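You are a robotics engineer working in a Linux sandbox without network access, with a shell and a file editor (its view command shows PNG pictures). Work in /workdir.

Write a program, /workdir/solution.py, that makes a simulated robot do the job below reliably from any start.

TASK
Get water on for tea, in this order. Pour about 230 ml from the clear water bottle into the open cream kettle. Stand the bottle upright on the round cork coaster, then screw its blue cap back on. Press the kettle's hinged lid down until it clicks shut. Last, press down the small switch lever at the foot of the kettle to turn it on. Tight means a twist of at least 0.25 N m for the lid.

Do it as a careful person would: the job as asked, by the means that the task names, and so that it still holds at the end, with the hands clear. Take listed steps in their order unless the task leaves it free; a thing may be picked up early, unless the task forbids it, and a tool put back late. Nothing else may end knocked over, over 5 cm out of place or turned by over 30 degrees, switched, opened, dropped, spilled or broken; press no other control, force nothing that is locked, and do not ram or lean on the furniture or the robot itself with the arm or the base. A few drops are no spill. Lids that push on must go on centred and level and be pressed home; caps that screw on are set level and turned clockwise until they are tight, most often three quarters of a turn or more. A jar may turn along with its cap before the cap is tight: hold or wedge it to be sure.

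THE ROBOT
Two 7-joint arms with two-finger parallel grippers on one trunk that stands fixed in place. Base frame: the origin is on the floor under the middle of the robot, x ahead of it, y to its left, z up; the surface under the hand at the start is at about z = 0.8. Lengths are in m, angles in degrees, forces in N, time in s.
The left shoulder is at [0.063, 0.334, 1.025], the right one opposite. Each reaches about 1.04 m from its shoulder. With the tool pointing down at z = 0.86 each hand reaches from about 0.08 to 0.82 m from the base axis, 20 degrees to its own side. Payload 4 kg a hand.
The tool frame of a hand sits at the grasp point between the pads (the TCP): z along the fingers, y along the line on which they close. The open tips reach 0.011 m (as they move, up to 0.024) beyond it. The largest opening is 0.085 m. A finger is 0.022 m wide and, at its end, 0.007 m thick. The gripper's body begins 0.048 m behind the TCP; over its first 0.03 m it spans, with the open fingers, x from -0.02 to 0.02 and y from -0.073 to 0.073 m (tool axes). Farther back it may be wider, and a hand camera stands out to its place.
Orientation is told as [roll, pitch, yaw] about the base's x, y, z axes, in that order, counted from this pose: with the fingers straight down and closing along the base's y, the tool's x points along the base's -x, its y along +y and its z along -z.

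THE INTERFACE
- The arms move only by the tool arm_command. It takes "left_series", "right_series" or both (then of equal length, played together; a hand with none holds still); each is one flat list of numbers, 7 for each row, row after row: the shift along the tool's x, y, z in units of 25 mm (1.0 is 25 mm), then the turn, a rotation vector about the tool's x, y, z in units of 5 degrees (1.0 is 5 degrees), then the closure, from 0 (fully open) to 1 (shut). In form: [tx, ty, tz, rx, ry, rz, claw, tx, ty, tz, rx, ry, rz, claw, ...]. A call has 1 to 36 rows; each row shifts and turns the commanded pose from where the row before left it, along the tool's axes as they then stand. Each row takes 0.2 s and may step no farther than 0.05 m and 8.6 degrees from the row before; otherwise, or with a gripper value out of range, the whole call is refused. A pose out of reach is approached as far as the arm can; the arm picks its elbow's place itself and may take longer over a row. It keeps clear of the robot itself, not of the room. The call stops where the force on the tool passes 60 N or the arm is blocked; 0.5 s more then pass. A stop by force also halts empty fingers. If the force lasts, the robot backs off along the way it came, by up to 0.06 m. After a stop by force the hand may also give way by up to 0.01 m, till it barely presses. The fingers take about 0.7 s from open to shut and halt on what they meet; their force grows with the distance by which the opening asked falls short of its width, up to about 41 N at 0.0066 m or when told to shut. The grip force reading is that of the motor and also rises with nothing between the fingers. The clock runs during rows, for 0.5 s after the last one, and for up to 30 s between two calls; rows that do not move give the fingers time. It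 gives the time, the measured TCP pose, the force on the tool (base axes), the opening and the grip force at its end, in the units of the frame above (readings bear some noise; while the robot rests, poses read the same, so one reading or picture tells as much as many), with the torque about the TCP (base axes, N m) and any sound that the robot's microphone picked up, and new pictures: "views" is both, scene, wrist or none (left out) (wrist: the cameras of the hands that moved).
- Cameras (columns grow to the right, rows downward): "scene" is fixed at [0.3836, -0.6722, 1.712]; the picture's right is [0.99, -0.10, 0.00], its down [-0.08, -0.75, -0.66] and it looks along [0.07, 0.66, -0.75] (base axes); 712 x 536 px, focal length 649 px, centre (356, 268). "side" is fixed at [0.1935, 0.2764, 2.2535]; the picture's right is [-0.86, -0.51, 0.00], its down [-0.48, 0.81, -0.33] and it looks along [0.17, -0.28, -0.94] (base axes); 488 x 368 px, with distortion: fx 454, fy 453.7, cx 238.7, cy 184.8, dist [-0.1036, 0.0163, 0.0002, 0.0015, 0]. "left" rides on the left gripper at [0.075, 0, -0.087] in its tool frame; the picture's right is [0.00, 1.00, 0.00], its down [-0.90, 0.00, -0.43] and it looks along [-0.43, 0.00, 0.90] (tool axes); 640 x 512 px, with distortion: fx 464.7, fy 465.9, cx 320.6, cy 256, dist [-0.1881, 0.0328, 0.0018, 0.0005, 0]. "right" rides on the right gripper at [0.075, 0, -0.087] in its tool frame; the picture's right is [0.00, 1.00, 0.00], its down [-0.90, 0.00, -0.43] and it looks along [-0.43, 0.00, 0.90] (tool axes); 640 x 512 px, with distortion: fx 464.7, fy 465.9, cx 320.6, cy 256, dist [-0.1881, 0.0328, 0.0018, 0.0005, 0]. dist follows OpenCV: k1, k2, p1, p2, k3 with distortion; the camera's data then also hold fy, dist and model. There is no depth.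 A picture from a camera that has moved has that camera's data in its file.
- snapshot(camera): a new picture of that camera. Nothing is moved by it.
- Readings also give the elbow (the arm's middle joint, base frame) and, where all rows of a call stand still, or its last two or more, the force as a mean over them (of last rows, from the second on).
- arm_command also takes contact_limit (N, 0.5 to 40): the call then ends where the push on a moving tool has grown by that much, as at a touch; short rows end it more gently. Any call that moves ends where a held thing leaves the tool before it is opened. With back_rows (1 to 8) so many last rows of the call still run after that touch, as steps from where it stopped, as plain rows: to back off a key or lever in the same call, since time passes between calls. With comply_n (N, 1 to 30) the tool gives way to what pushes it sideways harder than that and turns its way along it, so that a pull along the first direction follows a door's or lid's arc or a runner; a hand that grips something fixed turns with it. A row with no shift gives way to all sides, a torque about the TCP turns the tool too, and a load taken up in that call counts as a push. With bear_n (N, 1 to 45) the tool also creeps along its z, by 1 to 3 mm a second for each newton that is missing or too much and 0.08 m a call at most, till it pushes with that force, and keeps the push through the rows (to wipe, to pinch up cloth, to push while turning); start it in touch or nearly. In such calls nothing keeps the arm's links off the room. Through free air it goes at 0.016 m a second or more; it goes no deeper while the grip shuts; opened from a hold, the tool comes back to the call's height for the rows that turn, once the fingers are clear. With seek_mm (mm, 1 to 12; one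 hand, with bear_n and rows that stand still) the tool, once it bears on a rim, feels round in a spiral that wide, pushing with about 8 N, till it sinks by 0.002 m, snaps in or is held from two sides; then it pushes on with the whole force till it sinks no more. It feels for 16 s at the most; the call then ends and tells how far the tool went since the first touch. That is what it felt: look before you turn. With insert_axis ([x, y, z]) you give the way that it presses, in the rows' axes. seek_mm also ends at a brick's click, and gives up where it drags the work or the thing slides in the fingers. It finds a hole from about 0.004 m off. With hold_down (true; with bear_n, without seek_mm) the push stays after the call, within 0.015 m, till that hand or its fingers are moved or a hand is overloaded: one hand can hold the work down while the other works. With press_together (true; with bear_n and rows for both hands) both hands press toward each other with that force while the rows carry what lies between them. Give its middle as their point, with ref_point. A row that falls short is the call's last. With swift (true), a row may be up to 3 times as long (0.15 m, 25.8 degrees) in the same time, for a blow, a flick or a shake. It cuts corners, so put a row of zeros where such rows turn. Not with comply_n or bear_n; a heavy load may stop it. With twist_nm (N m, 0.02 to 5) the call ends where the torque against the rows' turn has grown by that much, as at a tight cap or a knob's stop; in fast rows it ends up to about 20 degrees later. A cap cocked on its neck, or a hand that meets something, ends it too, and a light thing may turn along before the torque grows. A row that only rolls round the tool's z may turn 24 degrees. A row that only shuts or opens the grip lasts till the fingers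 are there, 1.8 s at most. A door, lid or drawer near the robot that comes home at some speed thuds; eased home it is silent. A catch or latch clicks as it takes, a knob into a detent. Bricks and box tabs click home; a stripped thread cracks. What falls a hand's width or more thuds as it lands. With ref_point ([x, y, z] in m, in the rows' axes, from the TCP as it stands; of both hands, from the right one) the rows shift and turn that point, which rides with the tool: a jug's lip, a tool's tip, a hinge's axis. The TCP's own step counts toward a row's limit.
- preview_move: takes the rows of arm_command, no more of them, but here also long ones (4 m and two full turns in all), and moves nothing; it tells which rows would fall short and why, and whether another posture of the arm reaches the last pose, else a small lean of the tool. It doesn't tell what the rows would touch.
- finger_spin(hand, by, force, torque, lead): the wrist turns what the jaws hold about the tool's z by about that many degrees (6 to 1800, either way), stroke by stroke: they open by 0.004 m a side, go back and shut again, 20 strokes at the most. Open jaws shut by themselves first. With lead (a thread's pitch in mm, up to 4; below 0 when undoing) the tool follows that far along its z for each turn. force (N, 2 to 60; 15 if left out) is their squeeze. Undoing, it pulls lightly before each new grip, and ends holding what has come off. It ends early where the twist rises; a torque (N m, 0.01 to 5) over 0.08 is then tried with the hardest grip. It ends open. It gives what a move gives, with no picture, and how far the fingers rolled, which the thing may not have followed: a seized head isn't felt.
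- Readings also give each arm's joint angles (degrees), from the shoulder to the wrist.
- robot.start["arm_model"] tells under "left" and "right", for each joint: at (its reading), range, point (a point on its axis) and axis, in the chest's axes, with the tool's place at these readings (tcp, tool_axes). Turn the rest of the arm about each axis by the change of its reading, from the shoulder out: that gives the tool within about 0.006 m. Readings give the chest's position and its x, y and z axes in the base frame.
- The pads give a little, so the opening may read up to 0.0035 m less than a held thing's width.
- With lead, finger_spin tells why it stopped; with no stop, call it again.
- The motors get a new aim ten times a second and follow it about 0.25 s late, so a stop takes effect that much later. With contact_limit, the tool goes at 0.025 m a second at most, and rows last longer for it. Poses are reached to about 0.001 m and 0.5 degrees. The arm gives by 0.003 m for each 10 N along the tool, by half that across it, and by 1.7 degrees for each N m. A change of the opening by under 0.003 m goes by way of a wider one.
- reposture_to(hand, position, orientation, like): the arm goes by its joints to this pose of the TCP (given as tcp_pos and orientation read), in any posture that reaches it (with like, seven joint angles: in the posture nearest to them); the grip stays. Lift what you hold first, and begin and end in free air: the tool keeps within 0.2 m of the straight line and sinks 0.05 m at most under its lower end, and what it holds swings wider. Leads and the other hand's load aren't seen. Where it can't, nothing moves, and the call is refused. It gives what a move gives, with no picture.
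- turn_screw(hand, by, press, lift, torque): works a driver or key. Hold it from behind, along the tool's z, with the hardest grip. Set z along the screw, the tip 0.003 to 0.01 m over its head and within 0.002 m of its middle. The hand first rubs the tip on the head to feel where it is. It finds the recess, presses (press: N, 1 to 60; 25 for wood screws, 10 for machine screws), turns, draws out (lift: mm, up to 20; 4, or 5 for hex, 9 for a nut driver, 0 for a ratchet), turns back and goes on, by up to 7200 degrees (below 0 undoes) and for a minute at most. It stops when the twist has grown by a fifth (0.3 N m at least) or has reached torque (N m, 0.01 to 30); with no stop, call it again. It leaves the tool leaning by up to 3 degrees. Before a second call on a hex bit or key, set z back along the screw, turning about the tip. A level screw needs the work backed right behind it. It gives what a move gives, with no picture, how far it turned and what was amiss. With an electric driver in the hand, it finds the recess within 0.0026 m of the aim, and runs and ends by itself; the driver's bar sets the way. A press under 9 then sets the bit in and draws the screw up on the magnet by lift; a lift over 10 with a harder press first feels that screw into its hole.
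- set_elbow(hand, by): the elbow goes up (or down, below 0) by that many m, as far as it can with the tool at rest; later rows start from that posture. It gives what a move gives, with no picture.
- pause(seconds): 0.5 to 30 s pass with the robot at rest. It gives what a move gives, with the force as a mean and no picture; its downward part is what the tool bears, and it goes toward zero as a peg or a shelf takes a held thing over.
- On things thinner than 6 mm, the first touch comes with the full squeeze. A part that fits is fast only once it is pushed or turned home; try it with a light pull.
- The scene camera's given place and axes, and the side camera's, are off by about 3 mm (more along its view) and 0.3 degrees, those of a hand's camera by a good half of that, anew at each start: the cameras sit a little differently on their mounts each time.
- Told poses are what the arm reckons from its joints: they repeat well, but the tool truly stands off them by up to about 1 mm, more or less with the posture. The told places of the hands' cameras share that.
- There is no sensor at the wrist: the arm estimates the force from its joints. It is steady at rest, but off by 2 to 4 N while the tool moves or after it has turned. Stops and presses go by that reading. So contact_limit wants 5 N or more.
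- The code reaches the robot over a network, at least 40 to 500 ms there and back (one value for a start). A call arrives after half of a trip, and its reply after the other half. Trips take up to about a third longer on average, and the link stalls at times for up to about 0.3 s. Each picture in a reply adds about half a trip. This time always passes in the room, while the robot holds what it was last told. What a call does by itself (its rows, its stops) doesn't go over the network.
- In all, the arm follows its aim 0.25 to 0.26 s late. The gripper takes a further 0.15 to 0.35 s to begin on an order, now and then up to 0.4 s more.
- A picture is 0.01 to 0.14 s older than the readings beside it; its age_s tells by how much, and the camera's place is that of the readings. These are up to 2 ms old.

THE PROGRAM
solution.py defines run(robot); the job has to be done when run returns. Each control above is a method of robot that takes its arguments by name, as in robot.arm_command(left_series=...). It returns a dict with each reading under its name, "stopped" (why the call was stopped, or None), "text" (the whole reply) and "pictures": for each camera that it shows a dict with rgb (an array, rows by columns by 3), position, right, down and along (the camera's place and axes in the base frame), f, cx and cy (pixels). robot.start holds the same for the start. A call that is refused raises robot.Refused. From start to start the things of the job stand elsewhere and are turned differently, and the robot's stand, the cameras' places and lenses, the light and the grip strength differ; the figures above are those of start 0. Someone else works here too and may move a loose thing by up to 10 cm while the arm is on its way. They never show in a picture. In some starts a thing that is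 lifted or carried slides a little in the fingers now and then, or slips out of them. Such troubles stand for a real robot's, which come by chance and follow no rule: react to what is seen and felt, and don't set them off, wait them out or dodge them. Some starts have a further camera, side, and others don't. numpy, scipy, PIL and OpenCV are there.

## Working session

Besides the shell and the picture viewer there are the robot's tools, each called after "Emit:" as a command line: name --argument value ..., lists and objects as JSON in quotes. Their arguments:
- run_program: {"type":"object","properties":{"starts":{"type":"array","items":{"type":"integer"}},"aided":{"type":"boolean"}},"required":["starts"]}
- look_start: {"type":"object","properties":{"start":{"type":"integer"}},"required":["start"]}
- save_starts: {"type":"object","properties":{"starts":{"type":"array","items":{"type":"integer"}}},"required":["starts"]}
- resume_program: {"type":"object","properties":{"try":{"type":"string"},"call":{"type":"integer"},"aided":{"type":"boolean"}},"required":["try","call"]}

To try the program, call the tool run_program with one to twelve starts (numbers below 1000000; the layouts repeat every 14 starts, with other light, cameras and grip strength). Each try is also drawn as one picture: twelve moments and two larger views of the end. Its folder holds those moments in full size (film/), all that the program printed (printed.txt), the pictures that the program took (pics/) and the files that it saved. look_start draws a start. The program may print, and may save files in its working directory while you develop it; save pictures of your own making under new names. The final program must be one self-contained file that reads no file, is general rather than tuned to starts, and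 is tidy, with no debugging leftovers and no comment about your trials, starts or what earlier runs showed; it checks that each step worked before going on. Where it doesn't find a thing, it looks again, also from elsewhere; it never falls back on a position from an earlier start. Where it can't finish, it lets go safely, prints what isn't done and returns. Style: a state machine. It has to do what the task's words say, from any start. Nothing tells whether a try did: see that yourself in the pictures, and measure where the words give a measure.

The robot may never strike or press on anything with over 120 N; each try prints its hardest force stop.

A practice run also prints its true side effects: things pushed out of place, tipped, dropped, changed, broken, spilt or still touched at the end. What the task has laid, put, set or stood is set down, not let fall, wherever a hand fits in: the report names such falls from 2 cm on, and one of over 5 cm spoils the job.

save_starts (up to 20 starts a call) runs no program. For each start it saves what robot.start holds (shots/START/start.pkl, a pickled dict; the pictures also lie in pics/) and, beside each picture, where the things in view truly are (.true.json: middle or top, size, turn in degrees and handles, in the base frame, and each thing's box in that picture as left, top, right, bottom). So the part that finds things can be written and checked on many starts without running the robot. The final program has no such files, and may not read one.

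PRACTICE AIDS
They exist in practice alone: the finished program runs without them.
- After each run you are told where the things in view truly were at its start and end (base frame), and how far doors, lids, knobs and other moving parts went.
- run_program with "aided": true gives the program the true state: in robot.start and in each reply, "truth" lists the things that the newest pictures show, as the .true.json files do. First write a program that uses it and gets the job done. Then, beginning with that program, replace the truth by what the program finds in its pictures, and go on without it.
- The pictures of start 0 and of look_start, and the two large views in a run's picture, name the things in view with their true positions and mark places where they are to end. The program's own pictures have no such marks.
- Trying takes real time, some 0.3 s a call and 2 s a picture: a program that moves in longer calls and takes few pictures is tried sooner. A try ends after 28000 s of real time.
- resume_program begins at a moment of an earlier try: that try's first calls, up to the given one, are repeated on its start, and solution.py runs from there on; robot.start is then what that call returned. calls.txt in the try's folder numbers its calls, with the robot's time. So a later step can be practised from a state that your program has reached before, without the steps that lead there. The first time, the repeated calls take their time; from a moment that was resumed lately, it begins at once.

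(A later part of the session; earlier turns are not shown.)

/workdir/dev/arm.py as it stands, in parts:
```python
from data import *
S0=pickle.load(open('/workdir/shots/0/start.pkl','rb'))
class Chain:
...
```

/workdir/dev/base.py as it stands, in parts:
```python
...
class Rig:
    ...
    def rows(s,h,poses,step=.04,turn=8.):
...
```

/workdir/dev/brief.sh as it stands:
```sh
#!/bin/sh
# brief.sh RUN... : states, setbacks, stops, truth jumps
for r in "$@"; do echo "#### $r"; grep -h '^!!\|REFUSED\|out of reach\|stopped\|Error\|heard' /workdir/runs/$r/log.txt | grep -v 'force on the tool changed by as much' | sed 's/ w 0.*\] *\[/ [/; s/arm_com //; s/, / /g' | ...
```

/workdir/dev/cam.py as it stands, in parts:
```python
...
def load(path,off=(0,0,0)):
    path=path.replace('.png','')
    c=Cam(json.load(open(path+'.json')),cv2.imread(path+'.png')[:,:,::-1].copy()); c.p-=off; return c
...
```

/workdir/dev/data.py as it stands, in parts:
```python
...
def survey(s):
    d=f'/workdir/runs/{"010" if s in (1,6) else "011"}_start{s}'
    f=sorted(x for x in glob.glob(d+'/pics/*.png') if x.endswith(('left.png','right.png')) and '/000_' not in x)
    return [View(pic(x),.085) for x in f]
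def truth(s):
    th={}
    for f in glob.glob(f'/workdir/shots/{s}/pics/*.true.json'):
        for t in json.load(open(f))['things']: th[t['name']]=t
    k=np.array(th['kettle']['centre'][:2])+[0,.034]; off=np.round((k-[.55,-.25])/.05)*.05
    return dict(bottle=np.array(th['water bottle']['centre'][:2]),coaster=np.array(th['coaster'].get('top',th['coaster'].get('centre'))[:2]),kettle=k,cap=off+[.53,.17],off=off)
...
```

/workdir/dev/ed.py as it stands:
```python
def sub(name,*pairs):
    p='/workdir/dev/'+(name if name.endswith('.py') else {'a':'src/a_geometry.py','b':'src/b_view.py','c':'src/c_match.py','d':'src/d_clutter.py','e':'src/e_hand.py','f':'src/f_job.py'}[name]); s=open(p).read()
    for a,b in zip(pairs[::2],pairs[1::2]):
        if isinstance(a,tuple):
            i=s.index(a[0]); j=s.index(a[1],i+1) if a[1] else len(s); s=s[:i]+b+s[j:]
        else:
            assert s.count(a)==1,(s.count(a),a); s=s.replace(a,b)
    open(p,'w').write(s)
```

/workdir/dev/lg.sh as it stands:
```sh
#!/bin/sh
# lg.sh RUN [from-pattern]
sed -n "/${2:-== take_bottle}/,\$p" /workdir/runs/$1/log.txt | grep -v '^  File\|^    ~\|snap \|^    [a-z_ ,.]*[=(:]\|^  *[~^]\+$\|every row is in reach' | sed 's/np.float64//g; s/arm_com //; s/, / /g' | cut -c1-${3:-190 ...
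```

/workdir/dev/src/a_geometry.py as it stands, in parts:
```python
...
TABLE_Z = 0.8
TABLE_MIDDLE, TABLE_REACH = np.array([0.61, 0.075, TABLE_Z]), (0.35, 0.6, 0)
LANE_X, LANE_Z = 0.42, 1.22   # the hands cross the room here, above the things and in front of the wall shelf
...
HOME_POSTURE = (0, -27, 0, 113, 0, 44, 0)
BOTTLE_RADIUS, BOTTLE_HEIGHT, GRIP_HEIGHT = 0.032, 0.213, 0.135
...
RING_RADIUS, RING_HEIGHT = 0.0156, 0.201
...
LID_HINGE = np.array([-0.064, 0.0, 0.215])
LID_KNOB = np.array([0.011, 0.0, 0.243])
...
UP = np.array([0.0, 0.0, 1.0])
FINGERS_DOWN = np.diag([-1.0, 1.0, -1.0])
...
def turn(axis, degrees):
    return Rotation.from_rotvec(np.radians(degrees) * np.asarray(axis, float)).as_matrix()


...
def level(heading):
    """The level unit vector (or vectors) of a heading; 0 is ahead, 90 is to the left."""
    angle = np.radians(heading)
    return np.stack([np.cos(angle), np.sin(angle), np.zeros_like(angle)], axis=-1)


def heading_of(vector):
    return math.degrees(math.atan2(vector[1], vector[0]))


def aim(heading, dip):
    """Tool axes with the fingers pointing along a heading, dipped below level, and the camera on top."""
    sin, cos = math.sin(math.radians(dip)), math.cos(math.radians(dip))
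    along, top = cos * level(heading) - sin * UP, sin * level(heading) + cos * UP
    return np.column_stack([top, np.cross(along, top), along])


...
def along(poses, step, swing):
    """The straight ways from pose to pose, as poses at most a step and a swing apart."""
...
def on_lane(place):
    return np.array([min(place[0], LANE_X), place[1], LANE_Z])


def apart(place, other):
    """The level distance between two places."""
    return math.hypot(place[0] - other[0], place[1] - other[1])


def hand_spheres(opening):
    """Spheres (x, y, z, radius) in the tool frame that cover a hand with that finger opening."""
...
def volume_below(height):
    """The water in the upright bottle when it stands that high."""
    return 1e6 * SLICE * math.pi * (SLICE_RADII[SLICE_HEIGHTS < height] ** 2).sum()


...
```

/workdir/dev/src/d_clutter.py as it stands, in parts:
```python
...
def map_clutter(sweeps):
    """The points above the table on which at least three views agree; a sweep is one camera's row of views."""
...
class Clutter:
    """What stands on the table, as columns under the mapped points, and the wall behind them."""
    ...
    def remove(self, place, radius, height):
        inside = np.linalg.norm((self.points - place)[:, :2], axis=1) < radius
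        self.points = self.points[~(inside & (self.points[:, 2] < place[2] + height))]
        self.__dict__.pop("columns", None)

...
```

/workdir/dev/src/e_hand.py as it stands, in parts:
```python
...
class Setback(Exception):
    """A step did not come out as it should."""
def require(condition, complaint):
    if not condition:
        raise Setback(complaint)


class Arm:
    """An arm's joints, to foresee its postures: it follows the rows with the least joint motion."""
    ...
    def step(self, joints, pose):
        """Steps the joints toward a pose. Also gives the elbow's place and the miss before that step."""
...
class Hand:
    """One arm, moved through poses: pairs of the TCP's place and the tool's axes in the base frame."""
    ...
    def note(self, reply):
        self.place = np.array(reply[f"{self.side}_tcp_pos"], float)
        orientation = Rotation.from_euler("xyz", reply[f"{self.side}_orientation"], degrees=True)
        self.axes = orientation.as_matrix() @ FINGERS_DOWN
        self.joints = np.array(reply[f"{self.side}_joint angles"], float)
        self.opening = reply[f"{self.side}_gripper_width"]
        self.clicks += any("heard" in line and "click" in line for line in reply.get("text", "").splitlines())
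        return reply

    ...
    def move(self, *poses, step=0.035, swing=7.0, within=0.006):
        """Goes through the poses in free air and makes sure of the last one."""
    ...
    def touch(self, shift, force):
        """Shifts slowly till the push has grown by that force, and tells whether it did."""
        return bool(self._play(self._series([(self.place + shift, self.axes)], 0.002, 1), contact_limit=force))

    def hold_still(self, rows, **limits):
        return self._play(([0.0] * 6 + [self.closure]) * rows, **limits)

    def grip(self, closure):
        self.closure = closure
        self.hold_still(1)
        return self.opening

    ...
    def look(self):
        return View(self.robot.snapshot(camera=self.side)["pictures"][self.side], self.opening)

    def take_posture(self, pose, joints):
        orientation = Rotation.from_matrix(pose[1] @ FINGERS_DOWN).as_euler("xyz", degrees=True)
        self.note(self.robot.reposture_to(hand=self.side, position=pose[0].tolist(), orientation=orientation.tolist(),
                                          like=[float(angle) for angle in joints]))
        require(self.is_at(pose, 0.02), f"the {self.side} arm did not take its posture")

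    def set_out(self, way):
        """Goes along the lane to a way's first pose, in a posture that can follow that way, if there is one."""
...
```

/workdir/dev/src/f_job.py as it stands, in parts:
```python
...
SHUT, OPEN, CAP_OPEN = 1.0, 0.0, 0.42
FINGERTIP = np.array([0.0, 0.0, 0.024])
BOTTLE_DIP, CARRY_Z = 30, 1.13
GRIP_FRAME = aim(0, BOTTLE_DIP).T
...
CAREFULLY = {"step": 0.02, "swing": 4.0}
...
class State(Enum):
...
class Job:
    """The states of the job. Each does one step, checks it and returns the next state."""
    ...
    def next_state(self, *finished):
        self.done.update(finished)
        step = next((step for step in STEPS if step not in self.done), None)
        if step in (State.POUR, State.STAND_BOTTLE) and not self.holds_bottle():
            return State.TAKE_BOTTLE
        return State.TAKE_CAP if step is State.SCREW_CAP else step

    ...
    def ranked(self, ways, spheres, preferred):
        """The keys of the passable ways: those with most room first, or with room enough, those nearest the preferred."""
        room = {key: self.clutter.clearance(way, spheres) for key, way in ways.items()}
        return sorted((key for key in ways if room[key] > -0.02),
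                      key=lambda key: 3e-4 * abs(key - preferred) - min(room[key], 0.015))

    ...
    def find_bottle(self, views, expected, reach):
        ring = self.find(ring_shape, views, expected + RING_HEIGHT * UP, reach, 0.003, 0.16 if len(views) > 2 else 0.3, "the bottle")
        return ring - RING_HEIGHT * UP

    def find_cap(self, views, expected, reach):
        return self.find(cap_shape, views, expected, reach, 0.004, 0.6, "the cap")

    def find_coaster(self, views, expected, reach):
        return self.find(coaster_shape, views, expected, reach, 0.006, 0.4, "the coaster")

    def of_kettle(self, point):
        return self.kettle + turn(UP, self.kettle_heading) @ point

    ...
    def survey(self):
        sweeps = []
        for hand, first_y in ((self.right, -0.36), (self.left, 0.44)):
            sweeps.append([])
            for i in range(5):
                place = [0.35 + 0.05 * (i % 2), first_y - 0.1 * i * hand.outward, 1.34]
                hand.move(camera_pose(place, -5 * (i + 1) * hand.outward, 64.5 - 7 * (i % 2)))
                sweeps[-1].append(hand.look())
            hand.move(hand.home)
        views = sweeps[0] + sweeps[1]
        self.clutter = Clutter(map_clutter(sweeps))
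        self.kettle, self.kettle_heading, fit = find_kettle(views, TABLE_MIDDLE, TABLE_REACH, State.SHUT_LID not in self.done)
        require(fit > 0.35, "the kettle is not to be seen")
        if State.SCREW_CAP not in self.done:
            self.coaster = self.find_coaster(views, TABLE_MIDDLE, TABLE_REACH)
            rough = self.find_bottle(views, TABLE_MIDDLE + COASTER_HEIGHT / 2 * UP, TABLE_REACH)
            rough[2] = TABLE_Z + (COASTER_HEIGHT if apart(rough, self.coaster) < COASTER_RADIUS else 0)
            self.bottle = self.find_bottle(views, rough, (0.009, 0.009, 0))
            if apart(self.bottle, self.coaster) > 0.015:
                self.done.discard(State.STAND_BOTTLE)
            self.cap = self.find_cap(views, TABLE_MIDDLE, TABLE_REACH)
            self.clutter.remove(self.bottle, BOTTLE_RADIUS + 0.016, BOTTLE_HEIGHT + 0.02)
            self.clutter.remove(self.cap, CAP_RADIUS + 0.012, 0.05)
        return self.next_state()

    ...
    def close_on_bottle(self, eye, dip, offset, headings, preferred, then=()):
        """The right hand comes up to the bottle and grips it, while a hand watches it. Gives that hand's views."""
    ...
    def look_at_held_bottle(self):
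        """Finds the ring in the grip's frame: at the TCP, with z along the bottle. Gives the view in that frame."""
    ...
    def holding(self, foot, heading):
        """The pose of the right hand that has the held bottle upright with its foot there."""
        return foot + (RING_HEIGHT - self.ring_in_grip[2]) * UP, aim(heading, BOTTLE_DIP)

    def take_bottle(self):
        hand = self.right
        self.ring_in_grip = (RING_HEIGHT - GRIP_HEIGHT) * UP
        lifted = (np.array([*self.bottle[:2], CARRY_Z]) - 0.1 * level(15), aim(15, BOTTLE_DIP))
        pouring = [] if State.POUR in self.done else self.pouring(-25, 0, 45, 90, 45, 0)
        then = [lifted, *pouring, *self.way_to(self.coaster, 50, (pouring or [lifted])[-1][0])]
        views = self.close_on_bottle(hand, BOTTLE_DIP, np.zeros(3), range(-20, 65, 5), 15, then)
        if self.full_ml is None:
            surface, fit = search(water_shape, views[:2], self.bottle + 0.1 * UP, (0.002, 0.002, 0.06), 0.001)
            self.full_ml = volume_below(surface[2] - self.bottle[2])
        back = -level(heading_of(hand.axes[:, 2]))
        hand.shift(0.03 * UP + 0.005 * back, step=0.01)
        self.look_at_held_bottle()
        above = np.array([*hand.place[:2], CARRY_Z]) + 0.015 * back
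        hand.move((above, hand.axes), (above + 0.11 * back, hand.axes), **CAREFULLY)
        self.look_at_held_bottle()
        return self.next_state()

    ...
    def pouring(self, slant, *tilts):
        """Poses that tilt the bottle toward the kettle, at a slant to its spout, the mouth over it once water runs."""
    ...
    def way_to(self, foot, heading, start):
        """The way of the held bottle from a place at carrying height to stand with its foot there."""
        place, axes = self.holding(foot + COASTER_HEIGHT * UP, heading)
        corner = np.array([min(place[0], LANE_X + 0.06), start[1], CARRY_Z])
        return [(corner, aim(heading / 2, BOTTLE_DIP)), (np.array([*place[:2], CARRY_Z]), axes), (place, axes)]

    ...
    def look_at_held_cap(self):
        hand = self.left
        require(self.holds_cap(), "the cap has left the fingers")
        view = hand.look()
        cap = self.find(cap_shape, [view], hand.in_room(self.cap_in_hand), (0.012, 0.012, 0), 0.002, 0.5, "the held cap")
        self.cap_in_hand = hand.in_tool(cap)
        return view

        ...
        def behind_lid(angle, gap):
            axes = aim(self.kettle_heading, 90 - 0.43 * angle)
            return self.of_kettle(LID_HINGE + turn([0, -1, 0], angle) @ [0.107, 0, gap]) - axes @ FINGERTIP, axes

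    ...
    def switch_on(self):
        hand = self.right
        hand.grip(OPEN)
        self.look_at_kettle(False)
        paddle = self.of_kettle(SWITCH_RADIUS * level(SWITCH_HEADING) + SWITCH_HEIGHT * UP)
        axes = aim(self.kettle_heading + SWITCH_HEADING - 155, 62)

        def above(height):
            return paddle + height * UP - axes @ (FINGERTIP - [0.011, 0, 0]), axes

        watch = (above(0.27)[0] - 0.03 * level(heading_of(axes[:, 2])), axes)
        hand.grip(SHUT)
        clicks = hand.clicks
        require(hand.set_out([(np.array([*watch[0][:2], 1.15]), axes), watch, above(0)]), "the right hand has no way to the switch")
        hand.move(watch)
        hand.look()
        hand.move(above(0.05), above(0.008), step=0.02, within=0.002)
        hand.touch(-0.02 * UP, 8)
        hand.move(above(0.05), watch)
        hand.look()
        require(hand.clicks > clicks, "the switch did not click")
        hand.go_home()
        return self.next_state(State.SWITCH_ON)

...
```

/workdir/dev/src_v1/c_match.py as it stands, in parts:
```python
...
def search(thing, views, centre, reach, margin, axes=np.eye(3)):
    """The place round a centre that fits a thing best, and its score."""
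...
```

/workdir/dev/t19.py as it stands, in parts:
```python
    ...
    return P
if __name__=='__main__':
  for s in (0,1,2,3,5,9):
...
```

```bash
cd /workdir; dev/lg.sh 016_start15 '== take_cap' 210 | grep -v 'TRUTH\|^ *search cap' | sed -n '2,40p'; dev/brief.sh 016_start19 | head -8
```

```text
65 l t 182.5 [0.4202 0.54 1.2199] w 0.0492 q [-11 -20 12 110 13 40 -12] F [2.2 6.3 -6.4]  
    ranked [(-30 1) (-40 2) (0 -12) (-10 -11) (-20 -8)]
66 l t 185.7 [0.4197 0.2203 1.1103] w 0.0492 q [10 9 -9 85 2 86 -3] F [0.9 5.2 -2.4]  
67 l t 187.9 [0.6295 0.2216 1.0784] w 0.0492 q [8 40 -8 43 5 97 17] F [1.0 6.5 -3.2]  
69 l t 191.3 [0.6299 0.2198 0.9304] w 0.0492 q [7 42 -8 66 6 72 15] F [0.6 6.6 -3.9]  
71 l t 193.5 [0.6304 0.2209 0.8597] w 0.0492 q [6 47 -8 72 6 62 16] F [2.0 6.6 -3.5]  
73 l t 195.4 [0.6303 0.222 0.826] w 0.0492 q [7 49 -7 73 6 58 15] F [0.5 6.0 -3.8]  
75 l t 197.8 [0.6306 0.2221 0.8268] w 0.0316 q [7 49 -7 73 6 58 15] F [0.9 5.9 -4.1]  
76 l t 199.0 [0.63 0.2214 0.8448] w 0.0316 q [7 48 -7 73 6 60 15] F [1.1 7.1 -2.9]  
    look_at_held_cap [-0.0002 -0.0023  0.0268]
78 l t 202.2 [0.6299 0.2218 1.0796] w 0.0316 q [8 40 -8 43 5 97 17] F [0.8 5.4 -3.7]  
    look_at_held_cap [-0.0007 -0.0017  0.0268]
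== screw_cap after call 79 cpu 19
80 l t 207.1 [0.4755 0.2924 1.0801] w 0.0316 q [17 14 16 84 -4 82 -91] F [1.4 3.7 -2.0]  
81 r t 208.1 [0.4197 -0.3599 1.22] w 0.0852 q [3 -27 7 113 -1 44 6] F [2.4 -0.2 1.5]  
    ranked [(50 56) (45 57) (55 54) (40 59) (60 53)]
82 r t 211.6 [0.3935 -0.0066 1.2212] w 0.0852 q [45 -16 6 116 -24 22 29] F [0.2 -2.2 0.5]  
83 r t 216.1 [0.3923 0.2132 1.0161] w 0.0852 q [35 30 -41 114 126 36 -125] F [-0.1 -1.5 0.7]  
    search ring_shape [0.4743 0.3158 1.007 ] fit 0.97 d [-1.3  3.2  0. ]
85 r t 218.6 [0.4354 0.2692 0.9763] w 0.0852 q [37 42 -39 104 131 37 -123] F [0.9 -1.7 0.1]  
    search ring_shape [0.4742 0.316  1.007 ] fit 0.95 d [-0.1  0.2  0. ]
87 r t 220.7 [0.4629 0.303 0.9506] w 0.0852 q [40 48 -36 96 131 36 -121] F [-0.2 -1.4 -0.4]  
    search ring_shape [0.4744 0.316  1.007 ] fit 0.93 d [ 0.1 -0.1  0. ]
89 r t 222.5 [0.4713 0.3118 0.9349] w 0.0852 q [38 57 -40 101 156 53 -136] F [1.2 -1.1 0.8]  
90 r t 224.7 [0.4715 0.3116 0.9348] w 0.0612 q [38 57 -40 101 156 54 -136] F [1.4 0.4 3.4]  
    look_at_held_cap [ 0.0006 -0.0011  0.0268]
    search ring_shape [0.4731 0.32   1.007 ] fit 0.78 d [-1.3  4.1  0. ]
92 l t 226.7 [0.4739 0.3205 1.0568] w 0.0316 q [14 15 16 88 -4 78 -87] F [0.3 4.2 -2.5]  
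93 l t 227.7 [0.4743 0.3188 1.0588] w 0.0316 q [14 15 16 87 -4 78 -87] F [0.8 3.7 -2.7]  
94 l t 228.7 [0.4741 0.32 1.0576] w 0.0316 q [14 15 16 87 -4 79 -86] F [0.9 3.7 -3.5]  
    look_at_held_cap [-0.0001 -0.0026  0.0268]
96 l t 231.7 [0.4747 0.3194 1.046] w 0.0316 q [14 15 16 89 -5 77 -86] F [-0.2 1.2 1.5] {'contact_limit': 5} ["stopped in row 9 (left hand): the force on the tool changed by as much as was asked; the commanded p
97 l t 233.3 [0.4749 0.3194 1.0457] w 0.0316 q [13 15 16 89 -5 76 -86] F [-1.0 0.5 4.5] {'bear_n': 6} 
!! SETBACK screw_cap the cap did not go over the neck
== recover after call 97 cpu 20
98 l t 235.7 [0.4193 0.3195 1.2171] w 0.0316 q [14 8 16 67 -2 106 -89] F [0.4 0.8 -0.1]  
99 repostu l t 240.8 [0.4196 0.5401 1.2201] w 0.0316 q [-10 -20 12 110 13 40 -12] F [0.1 3.1 -1.2]  
100 r t 242.3 [0.4715 0.3118 0.9351] w 0.0608 q [37 57 -40 101 156 54 -136] F [0.0 -0.5 0.1] {'contact_limit': 6} ["stopped in row 3 (right hand): the force on the tool changed by as much as was asked; the comm
101 r t 243.8 [0.4714 0.3114 0.9348] w 0.0852 q [37 57 -40 101 156 54 -136] F [1.6 0.9 0.1]  
#### 016_start19
!! SETBACK stand_bottle the left hand cannot watch the coaster
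!! SETBACK stand_bottle the left hand cannot watch the coaster
145 r t 373.2 [0.7798 0.1697 1.1205] ['right hand out of reach approached as far as the arm can: row 9 (row 9: joint 4 at its end (1 is at the shoulder); short by 0.01 m and 0.0 degrees)']
!! SETBACK take_bottle the right hand fell short of its aim
191 r t 486.3 [0.7818 0.1674 1.1213] ['right hand out of reach approached as far as the arm can: row 9 (row 9: joint 4 at its end (1 is at the shoulder); short by 0.01 m and 0.0 degrees)']
!! SETBACK take_bottle the right hand fell short of its aim
!! SETBACK stand_bottle the left hand cannot watch the coaster
```

```bash
cd /workdir; awk '/== screw_cap/{p=1;n++} /== (recover|shut)/{p=0} p' runs/016_start15/log.txt | grep 'TRUTH\|==\|search ring\|held_cap\|contact_l\|bear_n\|finger_\| l t ' | sed 's/arm_com //; s/, / /g; s/ w 0.* F / F /' | cut -c1-150 | sed -n '1,200p' | awk 'NR>1' | tail -62; ls runs/016_start15/pics | grep left.png | sed -n '16,24p' | tr '\n' ' '
```

```text
    search ring_shape [0.4744 0.316  1.007 ] fit 0.93 d [ 0.1 -0.1  0. ]
      TRUTH water bottle [0.476 0.315 0.912] -> [0.475 0.317 0.913] 1
    look_at_held_cap [ 0.0006 -0.0011  0.0268]
    search ring_shape [0.4731 0.32   1.007 ] fit 0.78 d [-1.3  4.1  0. ]
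92 l t 226.7 [0.4739 0.3205 1.0568] F [0.3 4.2 -2.5]  
93 l t 227.7 [0.4743 0.3188 1.0588] F [0.8 3.7 -2.7]  
94 l t 228.7 [0.4741 0.32 1.0576] F [0.9 3.7 -3.5]  
      TRUTH lid0.03 [0.476 0.293 1.059] -> [0.474 0.32 1.037] 0
    look_at_held_cap [-0.0001 -0.0026  0.0268]
96 l t 231.7 [0.4747 0.3194 1.046] F [-0.2 1.2 1.5] {'contact_limit': 5} ["stopped in row 9 (left hand): the force on the tool changed by as much as w
97 l t 233.3 [0.4749 0.3194 1.0457] F [-1.0 0.5 4.5] {'bear_n': 6} 
== screw_cap after call 149 cpu 52
150 l t 366.7 [0.4706 0.2937 1.0806] F [-0.7 -0.4 1.7]  
      TRUTH lid0.03 [0.634 0.222 1.061] -> [0.471 0.294 1.061] 0
    search ring_shape [0.4711 0.3144 1.007 ] fit 0.96 d [ 0.2 -0.6  0. ]
    search ring_shape [0.4711 0.3144 1.007 ] fit 0.97 d [0. 0. 0.]
    search ring_shape [0.4711 0.3144 1.007 ] fit 0.93 d [0. 0. 0.]
      TRUTH water bottle [0.473 0.313 0.912] -> [0.471 0.316 0.913] 1
    look_at_held_cap [-0.0004 -0.001   0.0259]
    search ring_shape [0.4692 0.3179 1.007 ] fit 0.77 d [-1.8  3.5  0. ]
162 l t 386.5 [0.4703 0.3183 1.0569] F [-2.0 -1.5 2.8]  
      TRUTH lid0.03 [0.471 0.294 1.061] -> [0.47 0.319 1.037] 0
    look_at_held_cap [ 0.0002 -0.0025  0.0259]
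164 l t 389.7 [0.4711 0.3185 1.0448] F [1.1 -0.9 -0.4] {'contact_limit': 5} ["stopped in row 10 (left hand): the force on the tool changed by as much 
165 l t 391.3 [0.4712 0.3184 1.0444] F [0.1 -2.7 6.7] {'bear_n': 6} 
== screw_cap after call 217 cpu 85
218 l t 523.4 [0.4701 0.2958 1.0798] F [0.5 -2.4 0.6]  
      TRUTH lid0.03 [0.633 0.223 1.06] -> [0.471 0.295 1.06] 0
    search ring_shape [0.4706 0.316  1.007 ] fit 0.95 d [ 0.4 -0.4  0. ]
    search ring_shape [0.4706 0.3158 1.007 ] fit 0.92 d [ 0.  -0.2  0. ]
    search ring_shape [0.4706 0.316  1.007 ] fit 0.92 d [0.  0.1 0. ]
      TRUTH water bottle [0.472 0.315 0.912] -> [0.471 0.318 0.913] 2
    look_at_held_cap [-0.0018 -0.0014  0.0273]
    search ring_shape [0.468  0.3209 1.007 ] fit 0.74 d [-2.5  5.   0. ]
230 l t 543.6 [0.4691 0.3226 1.0578] F [0.4 -1.3 2.1]  
      TRUTH lid0.03 [0.471 0.295 1.06] -> [0.469 0.322 1.038] 1
    look_at_held_cap [-0.0019 -0.0024  0.0273]
232 l t 546.9 [0.47 0.322 1.0453] F [-1.2 -0.9 1.0] {'contact_limit': 5} ["stopped in row 10 (left hand): the force on the tool changed by as much as 
233 l t 548.6 [0.4702 0.3221 1.045] F [-0.8 -1.6 6.3] {'bear_n': 6} 
== screw_cap after call 285 cpu 117
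286 l t 681.5 [0.4688 0.297 1.0788] F [-0.8 -1.7 0.8]  
      TRUTH lid0.03 [0.635 0.219 1.06] -> [0.47 0.297 1.065] 0
    search ring_shape [0.4703 0.317  1.007 ] fit 0.94 d [ 0.6 -0.2  0. ]
    search ring_shape [0.4702 0.3168 1.007 ] fit 0.92 d [-0.1 -0.1  0. ]
    search ring_shape [0.4703 0.3168 1.007 ] fit 0.89 d [ 0.1 -0.   0. ]
      TRUTH water bottle [0.472 0.316 0.912] -> [0.47 0.318 0.913] 1
    look_at_held_cap [-0.0037 -0.0008  0.0261]
    search ring_shape [0.4681 0.3207 1.007 ] fit 0.80 d [-2.3  3.9  0. ]
298 l t 701.1 [0.469 0.3242 1.0575] F [-1.6 -1.8 1.3]  
299 l t 702.2 [0.4691 0.3244 1.0573] F [-1.0 -2.6 0.3]  
      TRUTH lid0.03 [0.47 0.297 1.065] -> [0.47 0.325 1.043] 0
    look_at_held_cap [-0.0037 -0.0012  0.0261]
301 l t 705.8 [0.4696 0.3239 1.04] F [0.9 1.7 1.6] {'contact_limit': 5} ["stopped in row 12 (left hand): the force on the tool changed by as much as w
302 l t 707.3 [0.4697 0.3241 1.0398] F [-0.1 1.4 4.9] {'bear_n': 6} 
303 finger_ l t 732.3 [0.4702 0.3208 1.0324] F [0.5 0.0 1.7] {'by': 360 'force': 20 'torque': 0.5 'lead': 2.7} ['fingers rolled: 360.0' 'strokes: 3']
304 finger_ l t 749.4 [0.4715 0.3195 1.0312] F [0.6 -1.9 1.7] {'by': 360 'force': 20 'torque': 0.5 'lead': 2.7} ['fingers rolled: 94.0' 'strokes: 3' '
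305 l t 751.0 [0.4715 0.3195 1.0312] F [0.2 -1.8 2.0]  
306 l t 752.6 [0.4713 0.3199 1.0804] F [-0.5 -2.2 1.6]  
      TRUTH coaster [0.476 0.313] -> [0.475 0.315] 
      TRUTH lid0.03 [0.47 0.325 1.043] -> [0.47 0.318 1.016] 0
311 l t 759.5 [0.4196 0.3202 1.2195] F [-0.9 -2.2 2.2]  
312 repostu l t 767.6 [0.4199 0.5399 1.2192] F [0.1 2.5 -1.4]  
097_left.png 100_left.png 106_left.png 108_left.png 110_left.png 113_left.png 118_left.png 152_left.png 154_left.png 
```

```bash
cd /workdir/dev; python3 - <<'E'
from ed import sub
sub('e',
('    def ease(','    def postures'),'''    def ease(self, joints, poses):
        """1 where the arm follows the poses off its joints' ends, its elbow high; below 0 where it hardly can."""
        ease = 1.0
        for pose in along(poses, 0.02, 4):
            joints, elbow, miss = self.step(self.step(joints, pose)[0], pose)
            spare = min((joints - self.range[:, 0]).min(), (self.range[:, 1] - joints).min())
            ease = min(ease, spare / 10, (elbow[2] - 1.05) / 0.2, (elbow[1] - ELBOW_MIN_Y) / 0.08, 2 - miss / 0.015)
            if ease < -1:
                break
        return ease

''',
('    def set_out(','    def withdraw'),'''    def set_out(self, way, least=-0.5):
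        """Goes along the lane to a way's first pose, in a posture that follows that way with that ease, if any does."""
        present = self.arm.ease(self.joints, [self.pose, *way])
        if present < 0.7:
            postures = [(self.arm.ease(joints, way), joints) for joints in self.arm.postures(way[0])]
            for ease, joints in sorted(postures, key=lambda entry: -entry[0]):
                if ease > max(present + 0.1, least):
                    with contextlib.suppress(self.robot.Refused):
                        self.take_posture(way[0], joints)
                        return True
        if present > least:
            self.move(way[0])
        return present > least

''')
sub('a','HOME_POSTURE =','ELBOW_MIN_Y = -0.56           # keeps the right elbow off the side wall\nHOME_POSTURE =')
sub('f',
('    def set_out(','    def carrying_way'),'''    def set_out(self, hand, ways, opening, preferred, sequel=lambda key: []):
        """Takes an empty hand to the start of the best of these ways, and tells which that is."""
        keys = self.ranked(ways, hand_spheres(opening), preferred)[:5]
        for least in (0.3, -0.5):
            for key in keys:
                if hand.set_out(ways[key] + sequel(key), least):
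                    return key
        raise Setback(f"the {hand.side} hand has no way there")

''',
'headings, preferred, then=()):','headings, preferred, sequel=lambda heading: []):',
'0.085, preferred, then)','0.085, preferred, sequel)',
('    def take_bottle(','    def water_in_bottle'),'''    def take_bottle(self):
        hand = self.right
        self.ring_in_grip = (RING_HEIGHT - GRIP_HEIGHT) * UP

        def lifting(heading):
            return [self.holding(self.bottle + height * UP - back * level(heading), heading)
                    for height, back in ((0.03, 0.005), (0.15, 0.015), (CARRY_Z - TABLE_Z - GRIP_HEIGHT, 0.12))]

        def sequel(heading):
            way = lifting(heading) + ([] if State.POUR in self.done else self.pouring(-25, 0, 45, 90, 45, 0))
            return way + self.way_to(self.coaster, 50, way[-1][0])

        views = self.close_on_bottle(hand, BOTTLE_DIP, np.zeros(3), range(-20, 65, 5), 15, sequel)
        if self.full_ml is None:
            surface, fit = search(water_shape, views[:2], self.bottle + 0.1 * UP, (0.002, 0.002, 0.06), 0.001)
            self.full_ml = volume_below(surface[2] - self.bottle[2])
        way = lifting(heading_of(hand.axes[:, 2]))
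        hand.move(way[0], step=0.01)
        self.look_at_held_bottle()
        hand.move(*way[1:], **CAREFULLY)
        self.look_at_held_bottle()
        return self.next_state()

''',
('        view = self.look_at_held_cap()\n        self.bottle =','        for _ in range(3):\n            reply'),'''        pushed = self.find_bottle([hand.look()], self.bottle, (0.015, 0.015, 0)) - self.bottle
        self.right.move((self.right.place - pushed * GRIP_HEIGHT / RING_HEIGHT, self.right.axes), within=0.001)
        self.bottle = self.find_bottle([self.look_at_held_cap()], self.bottle, (0.015, 0.015, 0))
        lip, axes = self.bottle + BOTTLE_HEIGHT * UP, aim(heading, 90)
        hand.move((lip + 0.012 * UP - axes @ self.cap_in_hand, axes), step=0.01, within=0.001)
        self.look_at_held_cap()
        require(hand.touch(-0.026 * UP, 5), "the cap did not touch the neck")
        hand.hold_still(4, bear_n=8, seek_mm=5)
        hand.look()
        self.right.look()
''',
('        def behind_lid(','        hand.move(*push'),'''        def behind_lid(slant, angle, gap):
            axes = aim(self.kettle_heading + slant, 90 - 0.43 * angle)
            return self.of_kettle(LID_HINGE + turn([0, -1, 0], angle) @ [0.107, 0, gap]) - axes @ FINGERTIP, axes

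        def way(slant):
            start, axes = behind_lid(slant, 82, 0.045)
            return [(on_lane(start), axes), (np.array([*start[:2], LANE_Z - 0.02]), axes), (start, axes)]

        def push(slant):
            return [behind_lid(slant, angle, 0.012 if angle > 30 else 0.02) for angle in (82, 70, 55, 40, 25, 12)]

        hand.grip(SHUT)
        clicks = hand.clicks
        slant = self.set_out(hand, {slant: way(slant) for slant in (-20, -40, -60)}, 0, -40, push)
        hand.move(*way(slant)[1:])
''',
'''        hand.move(*push, step=0.008, swing=3)
        axes = aim(self.kettle_heading, 90)
''','''        hand.move(*push(slant), step=0.008, swing=3)
        axes = aim(self.kettle_heading + slant, 90)
''')
E
cat > clouds.py <<'E'
from data import *
for s in map(int,sys.argv[1:]):
    V=survey(s); np.save(f'/workdir/dev/cloud_{s}.npy',map_clutter([V[:5],V[5:]]))
E
(python3 clouds.py 0 1 2 3 4 5 6 & python3 clouds.py 7 8 9 10 11 12 13; wait)
cat > dry.py <<'E'
"""kinematic dry run with faked perception"""
from data import *
import random
S0=pickle.load(open('/workdir/shots/0/start.pkl','rb'))
def links(a,j):
    axes, shift, P = np.eye(3), np.zeros(3), []
    for p,r in zip(a.points,Rotation.from_rotvec(a.directions*(j-a.at)[:,None],degrees=True).as_matrix()):
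        P.append(axes@p+shift); shift,axes=shift+axes@(p-r@p),axes@r
    return np.array(P),(axes@a.tcp+shift,axes@a.tool)
def balls(a,j):
    P,(p,R)=links(a,j); h=hand_spheres(.06)
    return np.vstack([np.c_[p+h[:,:3]@R.T,h[:,3]],np.c_[np.linspace(P[1],P[3],8),[.06]*8],np.c_[np.linspace(P[3],P[5],7),[.055]*7]])
class R:
    class Refused(Exception): pass
    def __init__(s,off):
        s.start=S0; s.off=off; s.arm={h:Arm(S0,h) for h in('left','right')}; s.q={h:np.array(S0[h+'_joint angles']) for h in s.arm}; s.w={h:.085 for h in s.arm}; s.job=None; s.stat={}; s.last=None
    def reply(s,stopped=None,text=''):
        r={'stopped':stopped,'text':text,'fingers rolled':270}
        for h in s.arm:
            p,A=links(s.arm[h],s.q[h])[1]; r[h+'_tcp_pos']=p; r[h+'_orientation']=Rotation.from_matrix(A@FINGERS_DOWN).as_euler('xyz',degrees=True); r[h+'_joint angles']=s.q[h]; r[h+'_gripper_width']=s.w[h]
        return r
    def watch(s,h):
        B={k:balls(s.arm[k],s.q[k]) for k in s.arm}; b=B[h]; j=s.q[h]; rg=s.arm[h].range
        shelf=np.hypot(np.maximum(.545+s.off[0]-b[:,0],0),np.maximum(1.465-b[:,2],0))-b[:,3]
        v=dict(arms=(np.linalg.norm(B['left'][:,None,:3]-B['right'][None,:,:3],axis=2)-B['left'][:,None,3]-B['right'][None,:,3]).min()*1000-10,shelf=shelf.min()*1000-10,wall=((b[:,1]-b[:,3]).min()+.78-s.off[1])*1000-50,
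               elbow=(links(s.arm[h],j)[0][3][2]-1.1)*1000,joint=min((j-rg[:,0]).min(),(rg[:,1]-j).min())-2)
        for k,x in v.items():
            if x<0: key=(s.state,h[0],k); s.stat[key]=min(s.stat.get(key,0),round(x))
    def arm_command(s,left_series=None,right_series=None,**kw):
        h='left' if left_series else 'right'; rows=np.reshape(left_series or right_series,(-1,7)); a=s.arm[h]; p,A=links(a,s.q[h])[1]
        stop=None
        if 'contact_limit' in kw: rows=rows[:0 if s.last=='touch' else max(len(rows)-(10 if s.w[h]>.05 else 4),0)]; stop='touch'
        s.last=stop
        for r in rows:
            assert np.linalg.norm(r[:3])<=2 and np.linalg.norm(r[3:6])<=1.72
            new=(p+A@r[:3]*.025,A@turn(r[3:6],5))
            for m in along([(p,A),new],.012,2.5)[1:]: s.q[h]=a.step(a.step(s.q[h],m)[0],m)[0]
            p,A=new; s.watch(h)
            w=.085*(1-r[6])
            if r[6]==1: w=.0315 if h=='left' else .06 if s.state in('take_bottle','pour','stand_bottle','screw_cap','recover') else 0
            s.w[h]=w
        return s.reply(stop,'heard: click')
    def reposture_to(s,hand,position,orientation,like):
        a=s.arm[hand]; pose=(np.array(position),Rotation.from_euler('xyz',orientation,degrees=True).as_matrix()@FINGERS_DOWN); j=np.array(like,float)
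        for i in range(30): j=a.step(j,pose)[0]
        s.q[hand]=j; s.watch(hand); s.notes.append(s.state[:6]+hand[0]) if like!=list(map(float,HOME_POSTURE)) else 0; return s.reply()
    def pause(s,seconds): return s.reply()
    def set_elbow(s,**k): return s.reply()
    def finger_spin(s,**k): return s.reply('torque')
class NoView:
    def in_frame(s,*a): return s
Hand.look=lambda s:NoView()
def dry(n,move=None,rng=None):
    T=truth(n); true={k:np.array([*T[k],.8]) for k in('bottle','coaster','kettle','cap')}; r=R(T['off']); r.notes=[]
    pts=np.load(f'/workdir/dev/cloud_{n}.npy'); cl=Clutter(pts); cl.remove(true['bottle'],.048,.24); cl.remove(true['cap'],.028,.05); pts=cl.points
    if move:
        while 1:
            c=true[move]+level(rng.uniform(0,360))*rng.uniform(.04,.1); rad={'bottle':.032,'coaster':.05,'cap':.016}[move]
            if .318+T['off'][0]+rad<c[0]<.746+T['off'][0]-rad and np.linalg.norm((pts-c)[:,:2],axis=1).min()>rad+.01 and all(apart(c,true[k])>rad+.05 for k in true if k!=move): true[move]=c; break
    g=globals(); g['map_clutter']=lambda sw:pts; g['find_kettle']=lambda *a:(true['kettle'],90,1)
    def fake(thing,views,centre,reach,margin,axes=None):
        if reach==TABLE_REACH: return {'ring_shape':true['bottle']+RING_HEIGHT*UP,'cap_shape':true['cap'],'coaster_shape':true['coaster']}[thing.__name__].copy(),1
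        if thing.__name__=='water_shape': return centre+(.038 if len(views)>1 else -.032)*UP,1
        return np.array(centre),1
    g['search']=fake
    job=Job(r); st=State.START; keys=[]
    so=job.set_out; job.set_out=lambda *a,**k:keys.append(so(*a,**k)) or keys[-1]
    t=time.time()
    try:
        while st: r.state=st.value; st=getattr(job,st.value)()
    except Setback as e: print('  SETBACK',st.value,e)
    print(n,move and (move,(true[move][:2]-T['off']).round(2).tolist()) or '',keys,r.notes,{'/'.join(k):v for k,v in r.stat.items()},round(time.time()-t))
if __name__=='__main__':
    for n in map(int,sys.argv[2:]): dry(n,None if sys.argv[1]=='-' else sys.argv[1],random.Random(n+int(os.environ.get('SEED',0))))
E
(python3 dry.py - 0 1 2 3 4 5 6 > d1.txt 2>&1 & python3 dry.py - 7 8 9 10 11 12 13 > d2.txt 2>&1; wait); cat d1.txt d2.txt | tail -40
```

```text
Traceback (most recent call last):
  File "/workdir/dev/dry.py", line 74, in <module>
    for n in map(int,sys.argv[2:]): dry(n,None if sys.argv[1]=='-' else sys.argv[1],random.Random(n+int(os.environ.get('SEED',0))))
                                    ~~~^^^^^^^^^^^^^^^^^^^^^^^^^^^^^^^^^^^^^^^^^^^^^^^^^^^^^^^^^^^^^^^^^^^^^^^^^^^^^^^^^^^^^^^^^^^^
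  File "/workdir/dev/dry.py", line 70, in dry
    while st: r.state=st.value; st=getattr(job,st.value)()
                                   ~~~~~~~~~~~~~~~~~~~~~^^
  File "/workdir/dev/src/f_job.py", line 122, in survey
    self.clutter = Clutter(map_clutter(sweeps))
                           ~~~~~~~~~~~^^^^^^^^
  File "/workdir/dev/src/d_clutter.py", line 48, in map_clutter
    others = sorted(views, key=lambda other: np.linalg.norm(other.origin - view.origin))[1:4]
             ~~~~~~^^^^^^^^^^^^^^^^^^^^^^^^^^^^^^^^^^^^^^^^^^^^^^^^^^^^^^^^^^^^^^^^^^^^^
  File "/workdir/dev/src/d_clutter.py", line 48, in <lambda>
    others = sorted(views, key=lambda other: np.linalg.norm(other.origin - view.origin))[1:4]
                                                            ^^^^^^^^^^^^
AttributeError: 'NoView' object has no attribute 'origin'
Traceback (most recent call last):
  File "/workdir/dev/dry.py", line 74, in <module>
    for n in map(int,sys.argv[2:]): dry(n,None if sys.argv[1]=='-' else sys.argv[1],random.Random(n+int(os.environ.get('SEED',0))))
                                    ~~~^^^^^^^^^^^^^^^^^^^^^^^^^^^^^^^^^^^^^^^^^^^^^^^^^^^^^^^^^^^^^^^^^^^^^^^^^^^^^^^^^^^^^^^^^^^^
  File "/workdir/dev/dry.py", line 70, in dry
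    while st: r.state=st.value; st=getattr(job,st.value)()
                                   ~~~~~~~~~~~~~~~~~~~~~^^
  File "/workdir/dev/src/f_job.py", line 122, in survey
    self.clutter = Clutter(map_clutter(sweeps))
                           ~~~~~~~~~~~^^^^^^^^
  File "/workdir/dev/src/d_clutter.py", line 48, in map_clutter
    others = sorted(views, key=lambda other: np.linalg.norm(other.origin - view.origin))[1:4]
             ~~~~~~^^^^^^^^^^^^^^^^^^^^^^^^^^^^^^^^^^^^^^^^^^^^^^^^^^^^^^^^^^^^^^^^^^^^^
  File "/workdir/dev/src/d_clutter.py", line 48, in <lambda>
    others = sorted(views, key=lambda other: np.linalg.norm(other.origin - view.origin))[1:4]
                                                            ^^^^^^^^^^^^
AttributeError: 'NoView' object has no attribute 'origin'
```

```bash
cd /workdir/dev; sed -i 's/g=globals();/import data; g=vars(data);/' dry.py; cat > dry.sh <<'E'
#!/bin/bash
cd /workdir/dev; export OMP_NUM_THREADS=1
python3 dry.py $1 0 1 2 3 4 5 6 > d1.txt 2>&1 & python3 dry.py $1 7 8 9 10 11 12 13 > d2.txt 2>&1; wait; (tail -14 d1.txt; tail -14 d2.txt) | tr -d "'," | cut -c1-260
E
chmod +x dry.sh; ./dry.sh -
```

```text
0  [15 -30 50 -40] [] {take_cap/l/shelf: -1 screw_cap/r/arms: -13 screw_cap/r/joint: -2 shut_lid/r/shelf: -25} 4
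1  [15 -30 50 -40] [] {take_cap/l/shelf: -1 screw_cap/r/arms: -13 shut_lid/r/shelf: -25} 4
2  [15 -30 50 -40] [] {take_cap/l/shelf: -1 screw_cap/r/arms: -13 shut_lid/r/shelf: -25} 4
3  [15 -30 40 -40] [take_br] {take_cap/l/shelf: -1 screw_cap/r/arms: -16 shut_lid/r/shelf: -25} 5
4  [15 -30 50 -40] [screw_r] {take_cap/l/shelf: -1 screw_cap/r/arms: -13 shut_lid/r/shelf: -25} 4
5  [15 -30 50 -40] [take_br] {take_cap/l/shelf: -1 screw_cap/l/shelf: 0 screw_cap/r/arms: -13 shut_lid/r/shelf: -25 shut_lid/r/joint: -1} 5
6  [15 -30 50 -40] [] {take_cap/l/shelf: -1 screw_cap/r/arms: -13 shut_lid/r/shelf: -25} 4
7  [15 -30 50 -40] [take_br] {take_cap/l/shelf: -1 screw_cap/r/arms: -13 shut_lid/r/shelf: -25} 5
8  [15 -30 50 -40] [stand_l] {take_cap/l/shelf: -1 screw_cap/r/arms: -13 shut_lid/r/shelf: -25} 3
9  [0 -30 50 -40] [take_br] {take_cap/l/shelf: -1 screw_cap/r/arms: -13 shut_lid/r/shelf: -25} 5
10  [15 -30 50 -40] [take_br] {take_cap/l/shelf: -1 screw_cap/l/shelf: 0 screw_cap/r/arms: -13 shut_lid/r/shelf: -25} 5
11  [0 -30 50 -40] [] {take_cap/l/shelf: -1 screw_cap/r/arms: -13 shut_lid/r/shelf: -25} 4
12  [15 -30 50 -40] [] {take_cap/l/shelf: -1 screw_cap/r/arms: -13 shut_lid/r/shelf: -25} 4
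13  [10 -30 50 -40] [take_br] {take_cap/l/shelf: -1 screw_cap/r/arms: -13 shut_lid/r/shelf: -25} 5
```

```bash
cd /workdir/dev; python3 - <<'E'
from ed import sub
sub('f','axes = aim(self.kettle_heading + slant, 90 - 0.43 * angle)','axes = aim(self.kettle_heading + slant, PRESS_DIP)',
'''        axes = aim(self.kettle_heading + slant, 90)
        hand.move((self.of_kettle(LID_KNOB + 0.012 * UP) - axes @ FINGERTIP, axes), step=0.01)
''','''        hand.move((self.of_kettle(LID_KNOB + 0.012 * UP) - hand.axes @ FINGERTIP_EDGE, hand.axes), step=0.01)
''',
'SWITCH_HEADING - 155, 62)','SWITCH_HEADING - 155, PRESS_DIP)','(FINGERTIP - [0.011, 0, 0])','FINGERTIP_EDGE',
'FINGERTIP = np.array([0.0, 0.0, 0.024])\n','FINGERTIP, FINGERTIP_EDGE = np.array([0.0, 0.0, 0.024]), np.array([-0.011, 0.0, 0.024])\n',
'BOTTLE_DIP, CARRY_Z = 30, 1.13','BOTTLE_DIP, PRESS_DIP, CARRY_Z = 30, 62, 1.13')
sub('dry.py',"shelf=shelf.min()*1000-10","shelf=shelf.min()*1000-5","*1000-10,shelf","*1000+5,shelf")
E
for m in bottle coaster cap; do ./dry.sh $m; done
```

```text
0 (bottle [0.67 -0.01]) [10 -30 50 -40] [] {screw_cap/r/joint: -2} 3
1 (bottle [0.68 0.02]) [-5 -30 50 -40] [take_br] {} 4
2 (bottle [0.63 0.06]) [15 -30 50 -40] [] {} 4
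3 (bottle [0.57 0.09]) [15 -30 40 -40] [take_br] {screw_cap/r/arms: -1} 4
4 (bottle [0.66 0.11]) [15 -30 50 -40] [screw_r] {} 4
5 (bottle [0.7 -0.03]) [-5 -30 50 -40] [take_br] {} 3
6 (bottle [0.64 0.07]) [30 -30 50 -40] [take_br] {} 3
7 (bottle [0.68 0.04]) [5 -30 50 -40] [] {} 4
8 (bottle [0.59 0.08]) [15 -30 50 -40] [stand_l] {} 4
9 (bottle [0.69 -0.03]) [10 -30 50 -40] [take_br] {} 6
10 (bottle [0.63 0.08]) [15 -30 50 -40] [take_br] {} 5
11 (bottle [0.67 0.01]) [15 -30 50 -40] [] {} 2
12 (bottle [0.59 0.06]) [15 -30 50 -40] [] {} 2
13 (bottle [0.69 0.1]) [15 -30 50 -40] [take_br] {} 2
0 (coaster [0.38 0.29]) [15 -30 50 -40] [] {} 3
1 (coaster [0.44 0.33]) [15 -30 50 -40] [take_br] {} 3
2 (coaster [0.45 0.26]) [15 -30 50 -40] [] {} 1
3 (coaster [0.43 0.34]) [15 -30 50 -40] [take_br] {} 2
4 (coaster [0.47 0.26]) [15 -30 50 -40] [take_br] {} 2
5 (coaster [0.42 0.24]) [15 -30 50 -40] [take_br] {} 3
6 (coaster [0.47 0.25]) [15 -30 50 -40] [take_br] {} 2
7 (coaster [0.44 0.36]) [15 -30 50 -40] [screw_r] {} 2
8 (coaster [0.41 0.32]) [15 -30 50 -40] [stand_l] {} 2
9 (coaster [0.37 0.3]) [0 -30 50 -40] [] {} 2
10 (coaster [0.44 0.28]) [15 -30 50 -40] [take_br] {} 2
11 (coaster [0.37 0.31]) [0 -30 50 -40] [] {} 2
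12 (coaster [0.41 0.26]) [15 -30 50 -40] [] {} 2
13 (coaster [0.44 0.37]) [10 -30 50 -40] [] {} 2
0 (cap [0.58 0.1]) [15 10 50 -40] [] {take_cap/l/shelf: -4 screw_cap/r/joint: -2} 3
1 (cap [0.53 0.11]) [15 0 50 -40] [] {} 4
2 (cap [0.57 0.1]) [15 0 50 -40] [] {take_cap/l/shelf: -4} 3
3 (cap [0.54 0.24]) [15 0 40 -40] [take_br] {screw_cap/r/arms: -1} 4
4 (cap [0.53 0.22]) [15 0 50 -40] [screw_r] {} 4
5 (cap [0.56 0.08]) [15 -30 50 -40] [take_br] {} 4
6 (cap [0.55 0.08]) [15 -30 50 -40] [] {} 2
7 (cap [0.51 0.21]) [15 -50 50 -40] [take_br] {} 4
8 (cap [0.54 0.27]) [15 0 50 -40] [stand_l] {} 2
9 (cap [0.47 0.18]) [0 40 50 -40] [take_br] {} 3
10 (cap [0.56 0.09]) [15 -30 50 -40] [take_br] {take_cap/l/shelf: -1} 3
11 (cap [0.46 0.19]) [0 -30 50 -40] [] {} 2
12 (cap [0.45 0.18]) [15 -30 50 -40] [] {} 2
13 (cap [0.53 0.25]) [10 30 50 -40] [take_br] {} 3
```

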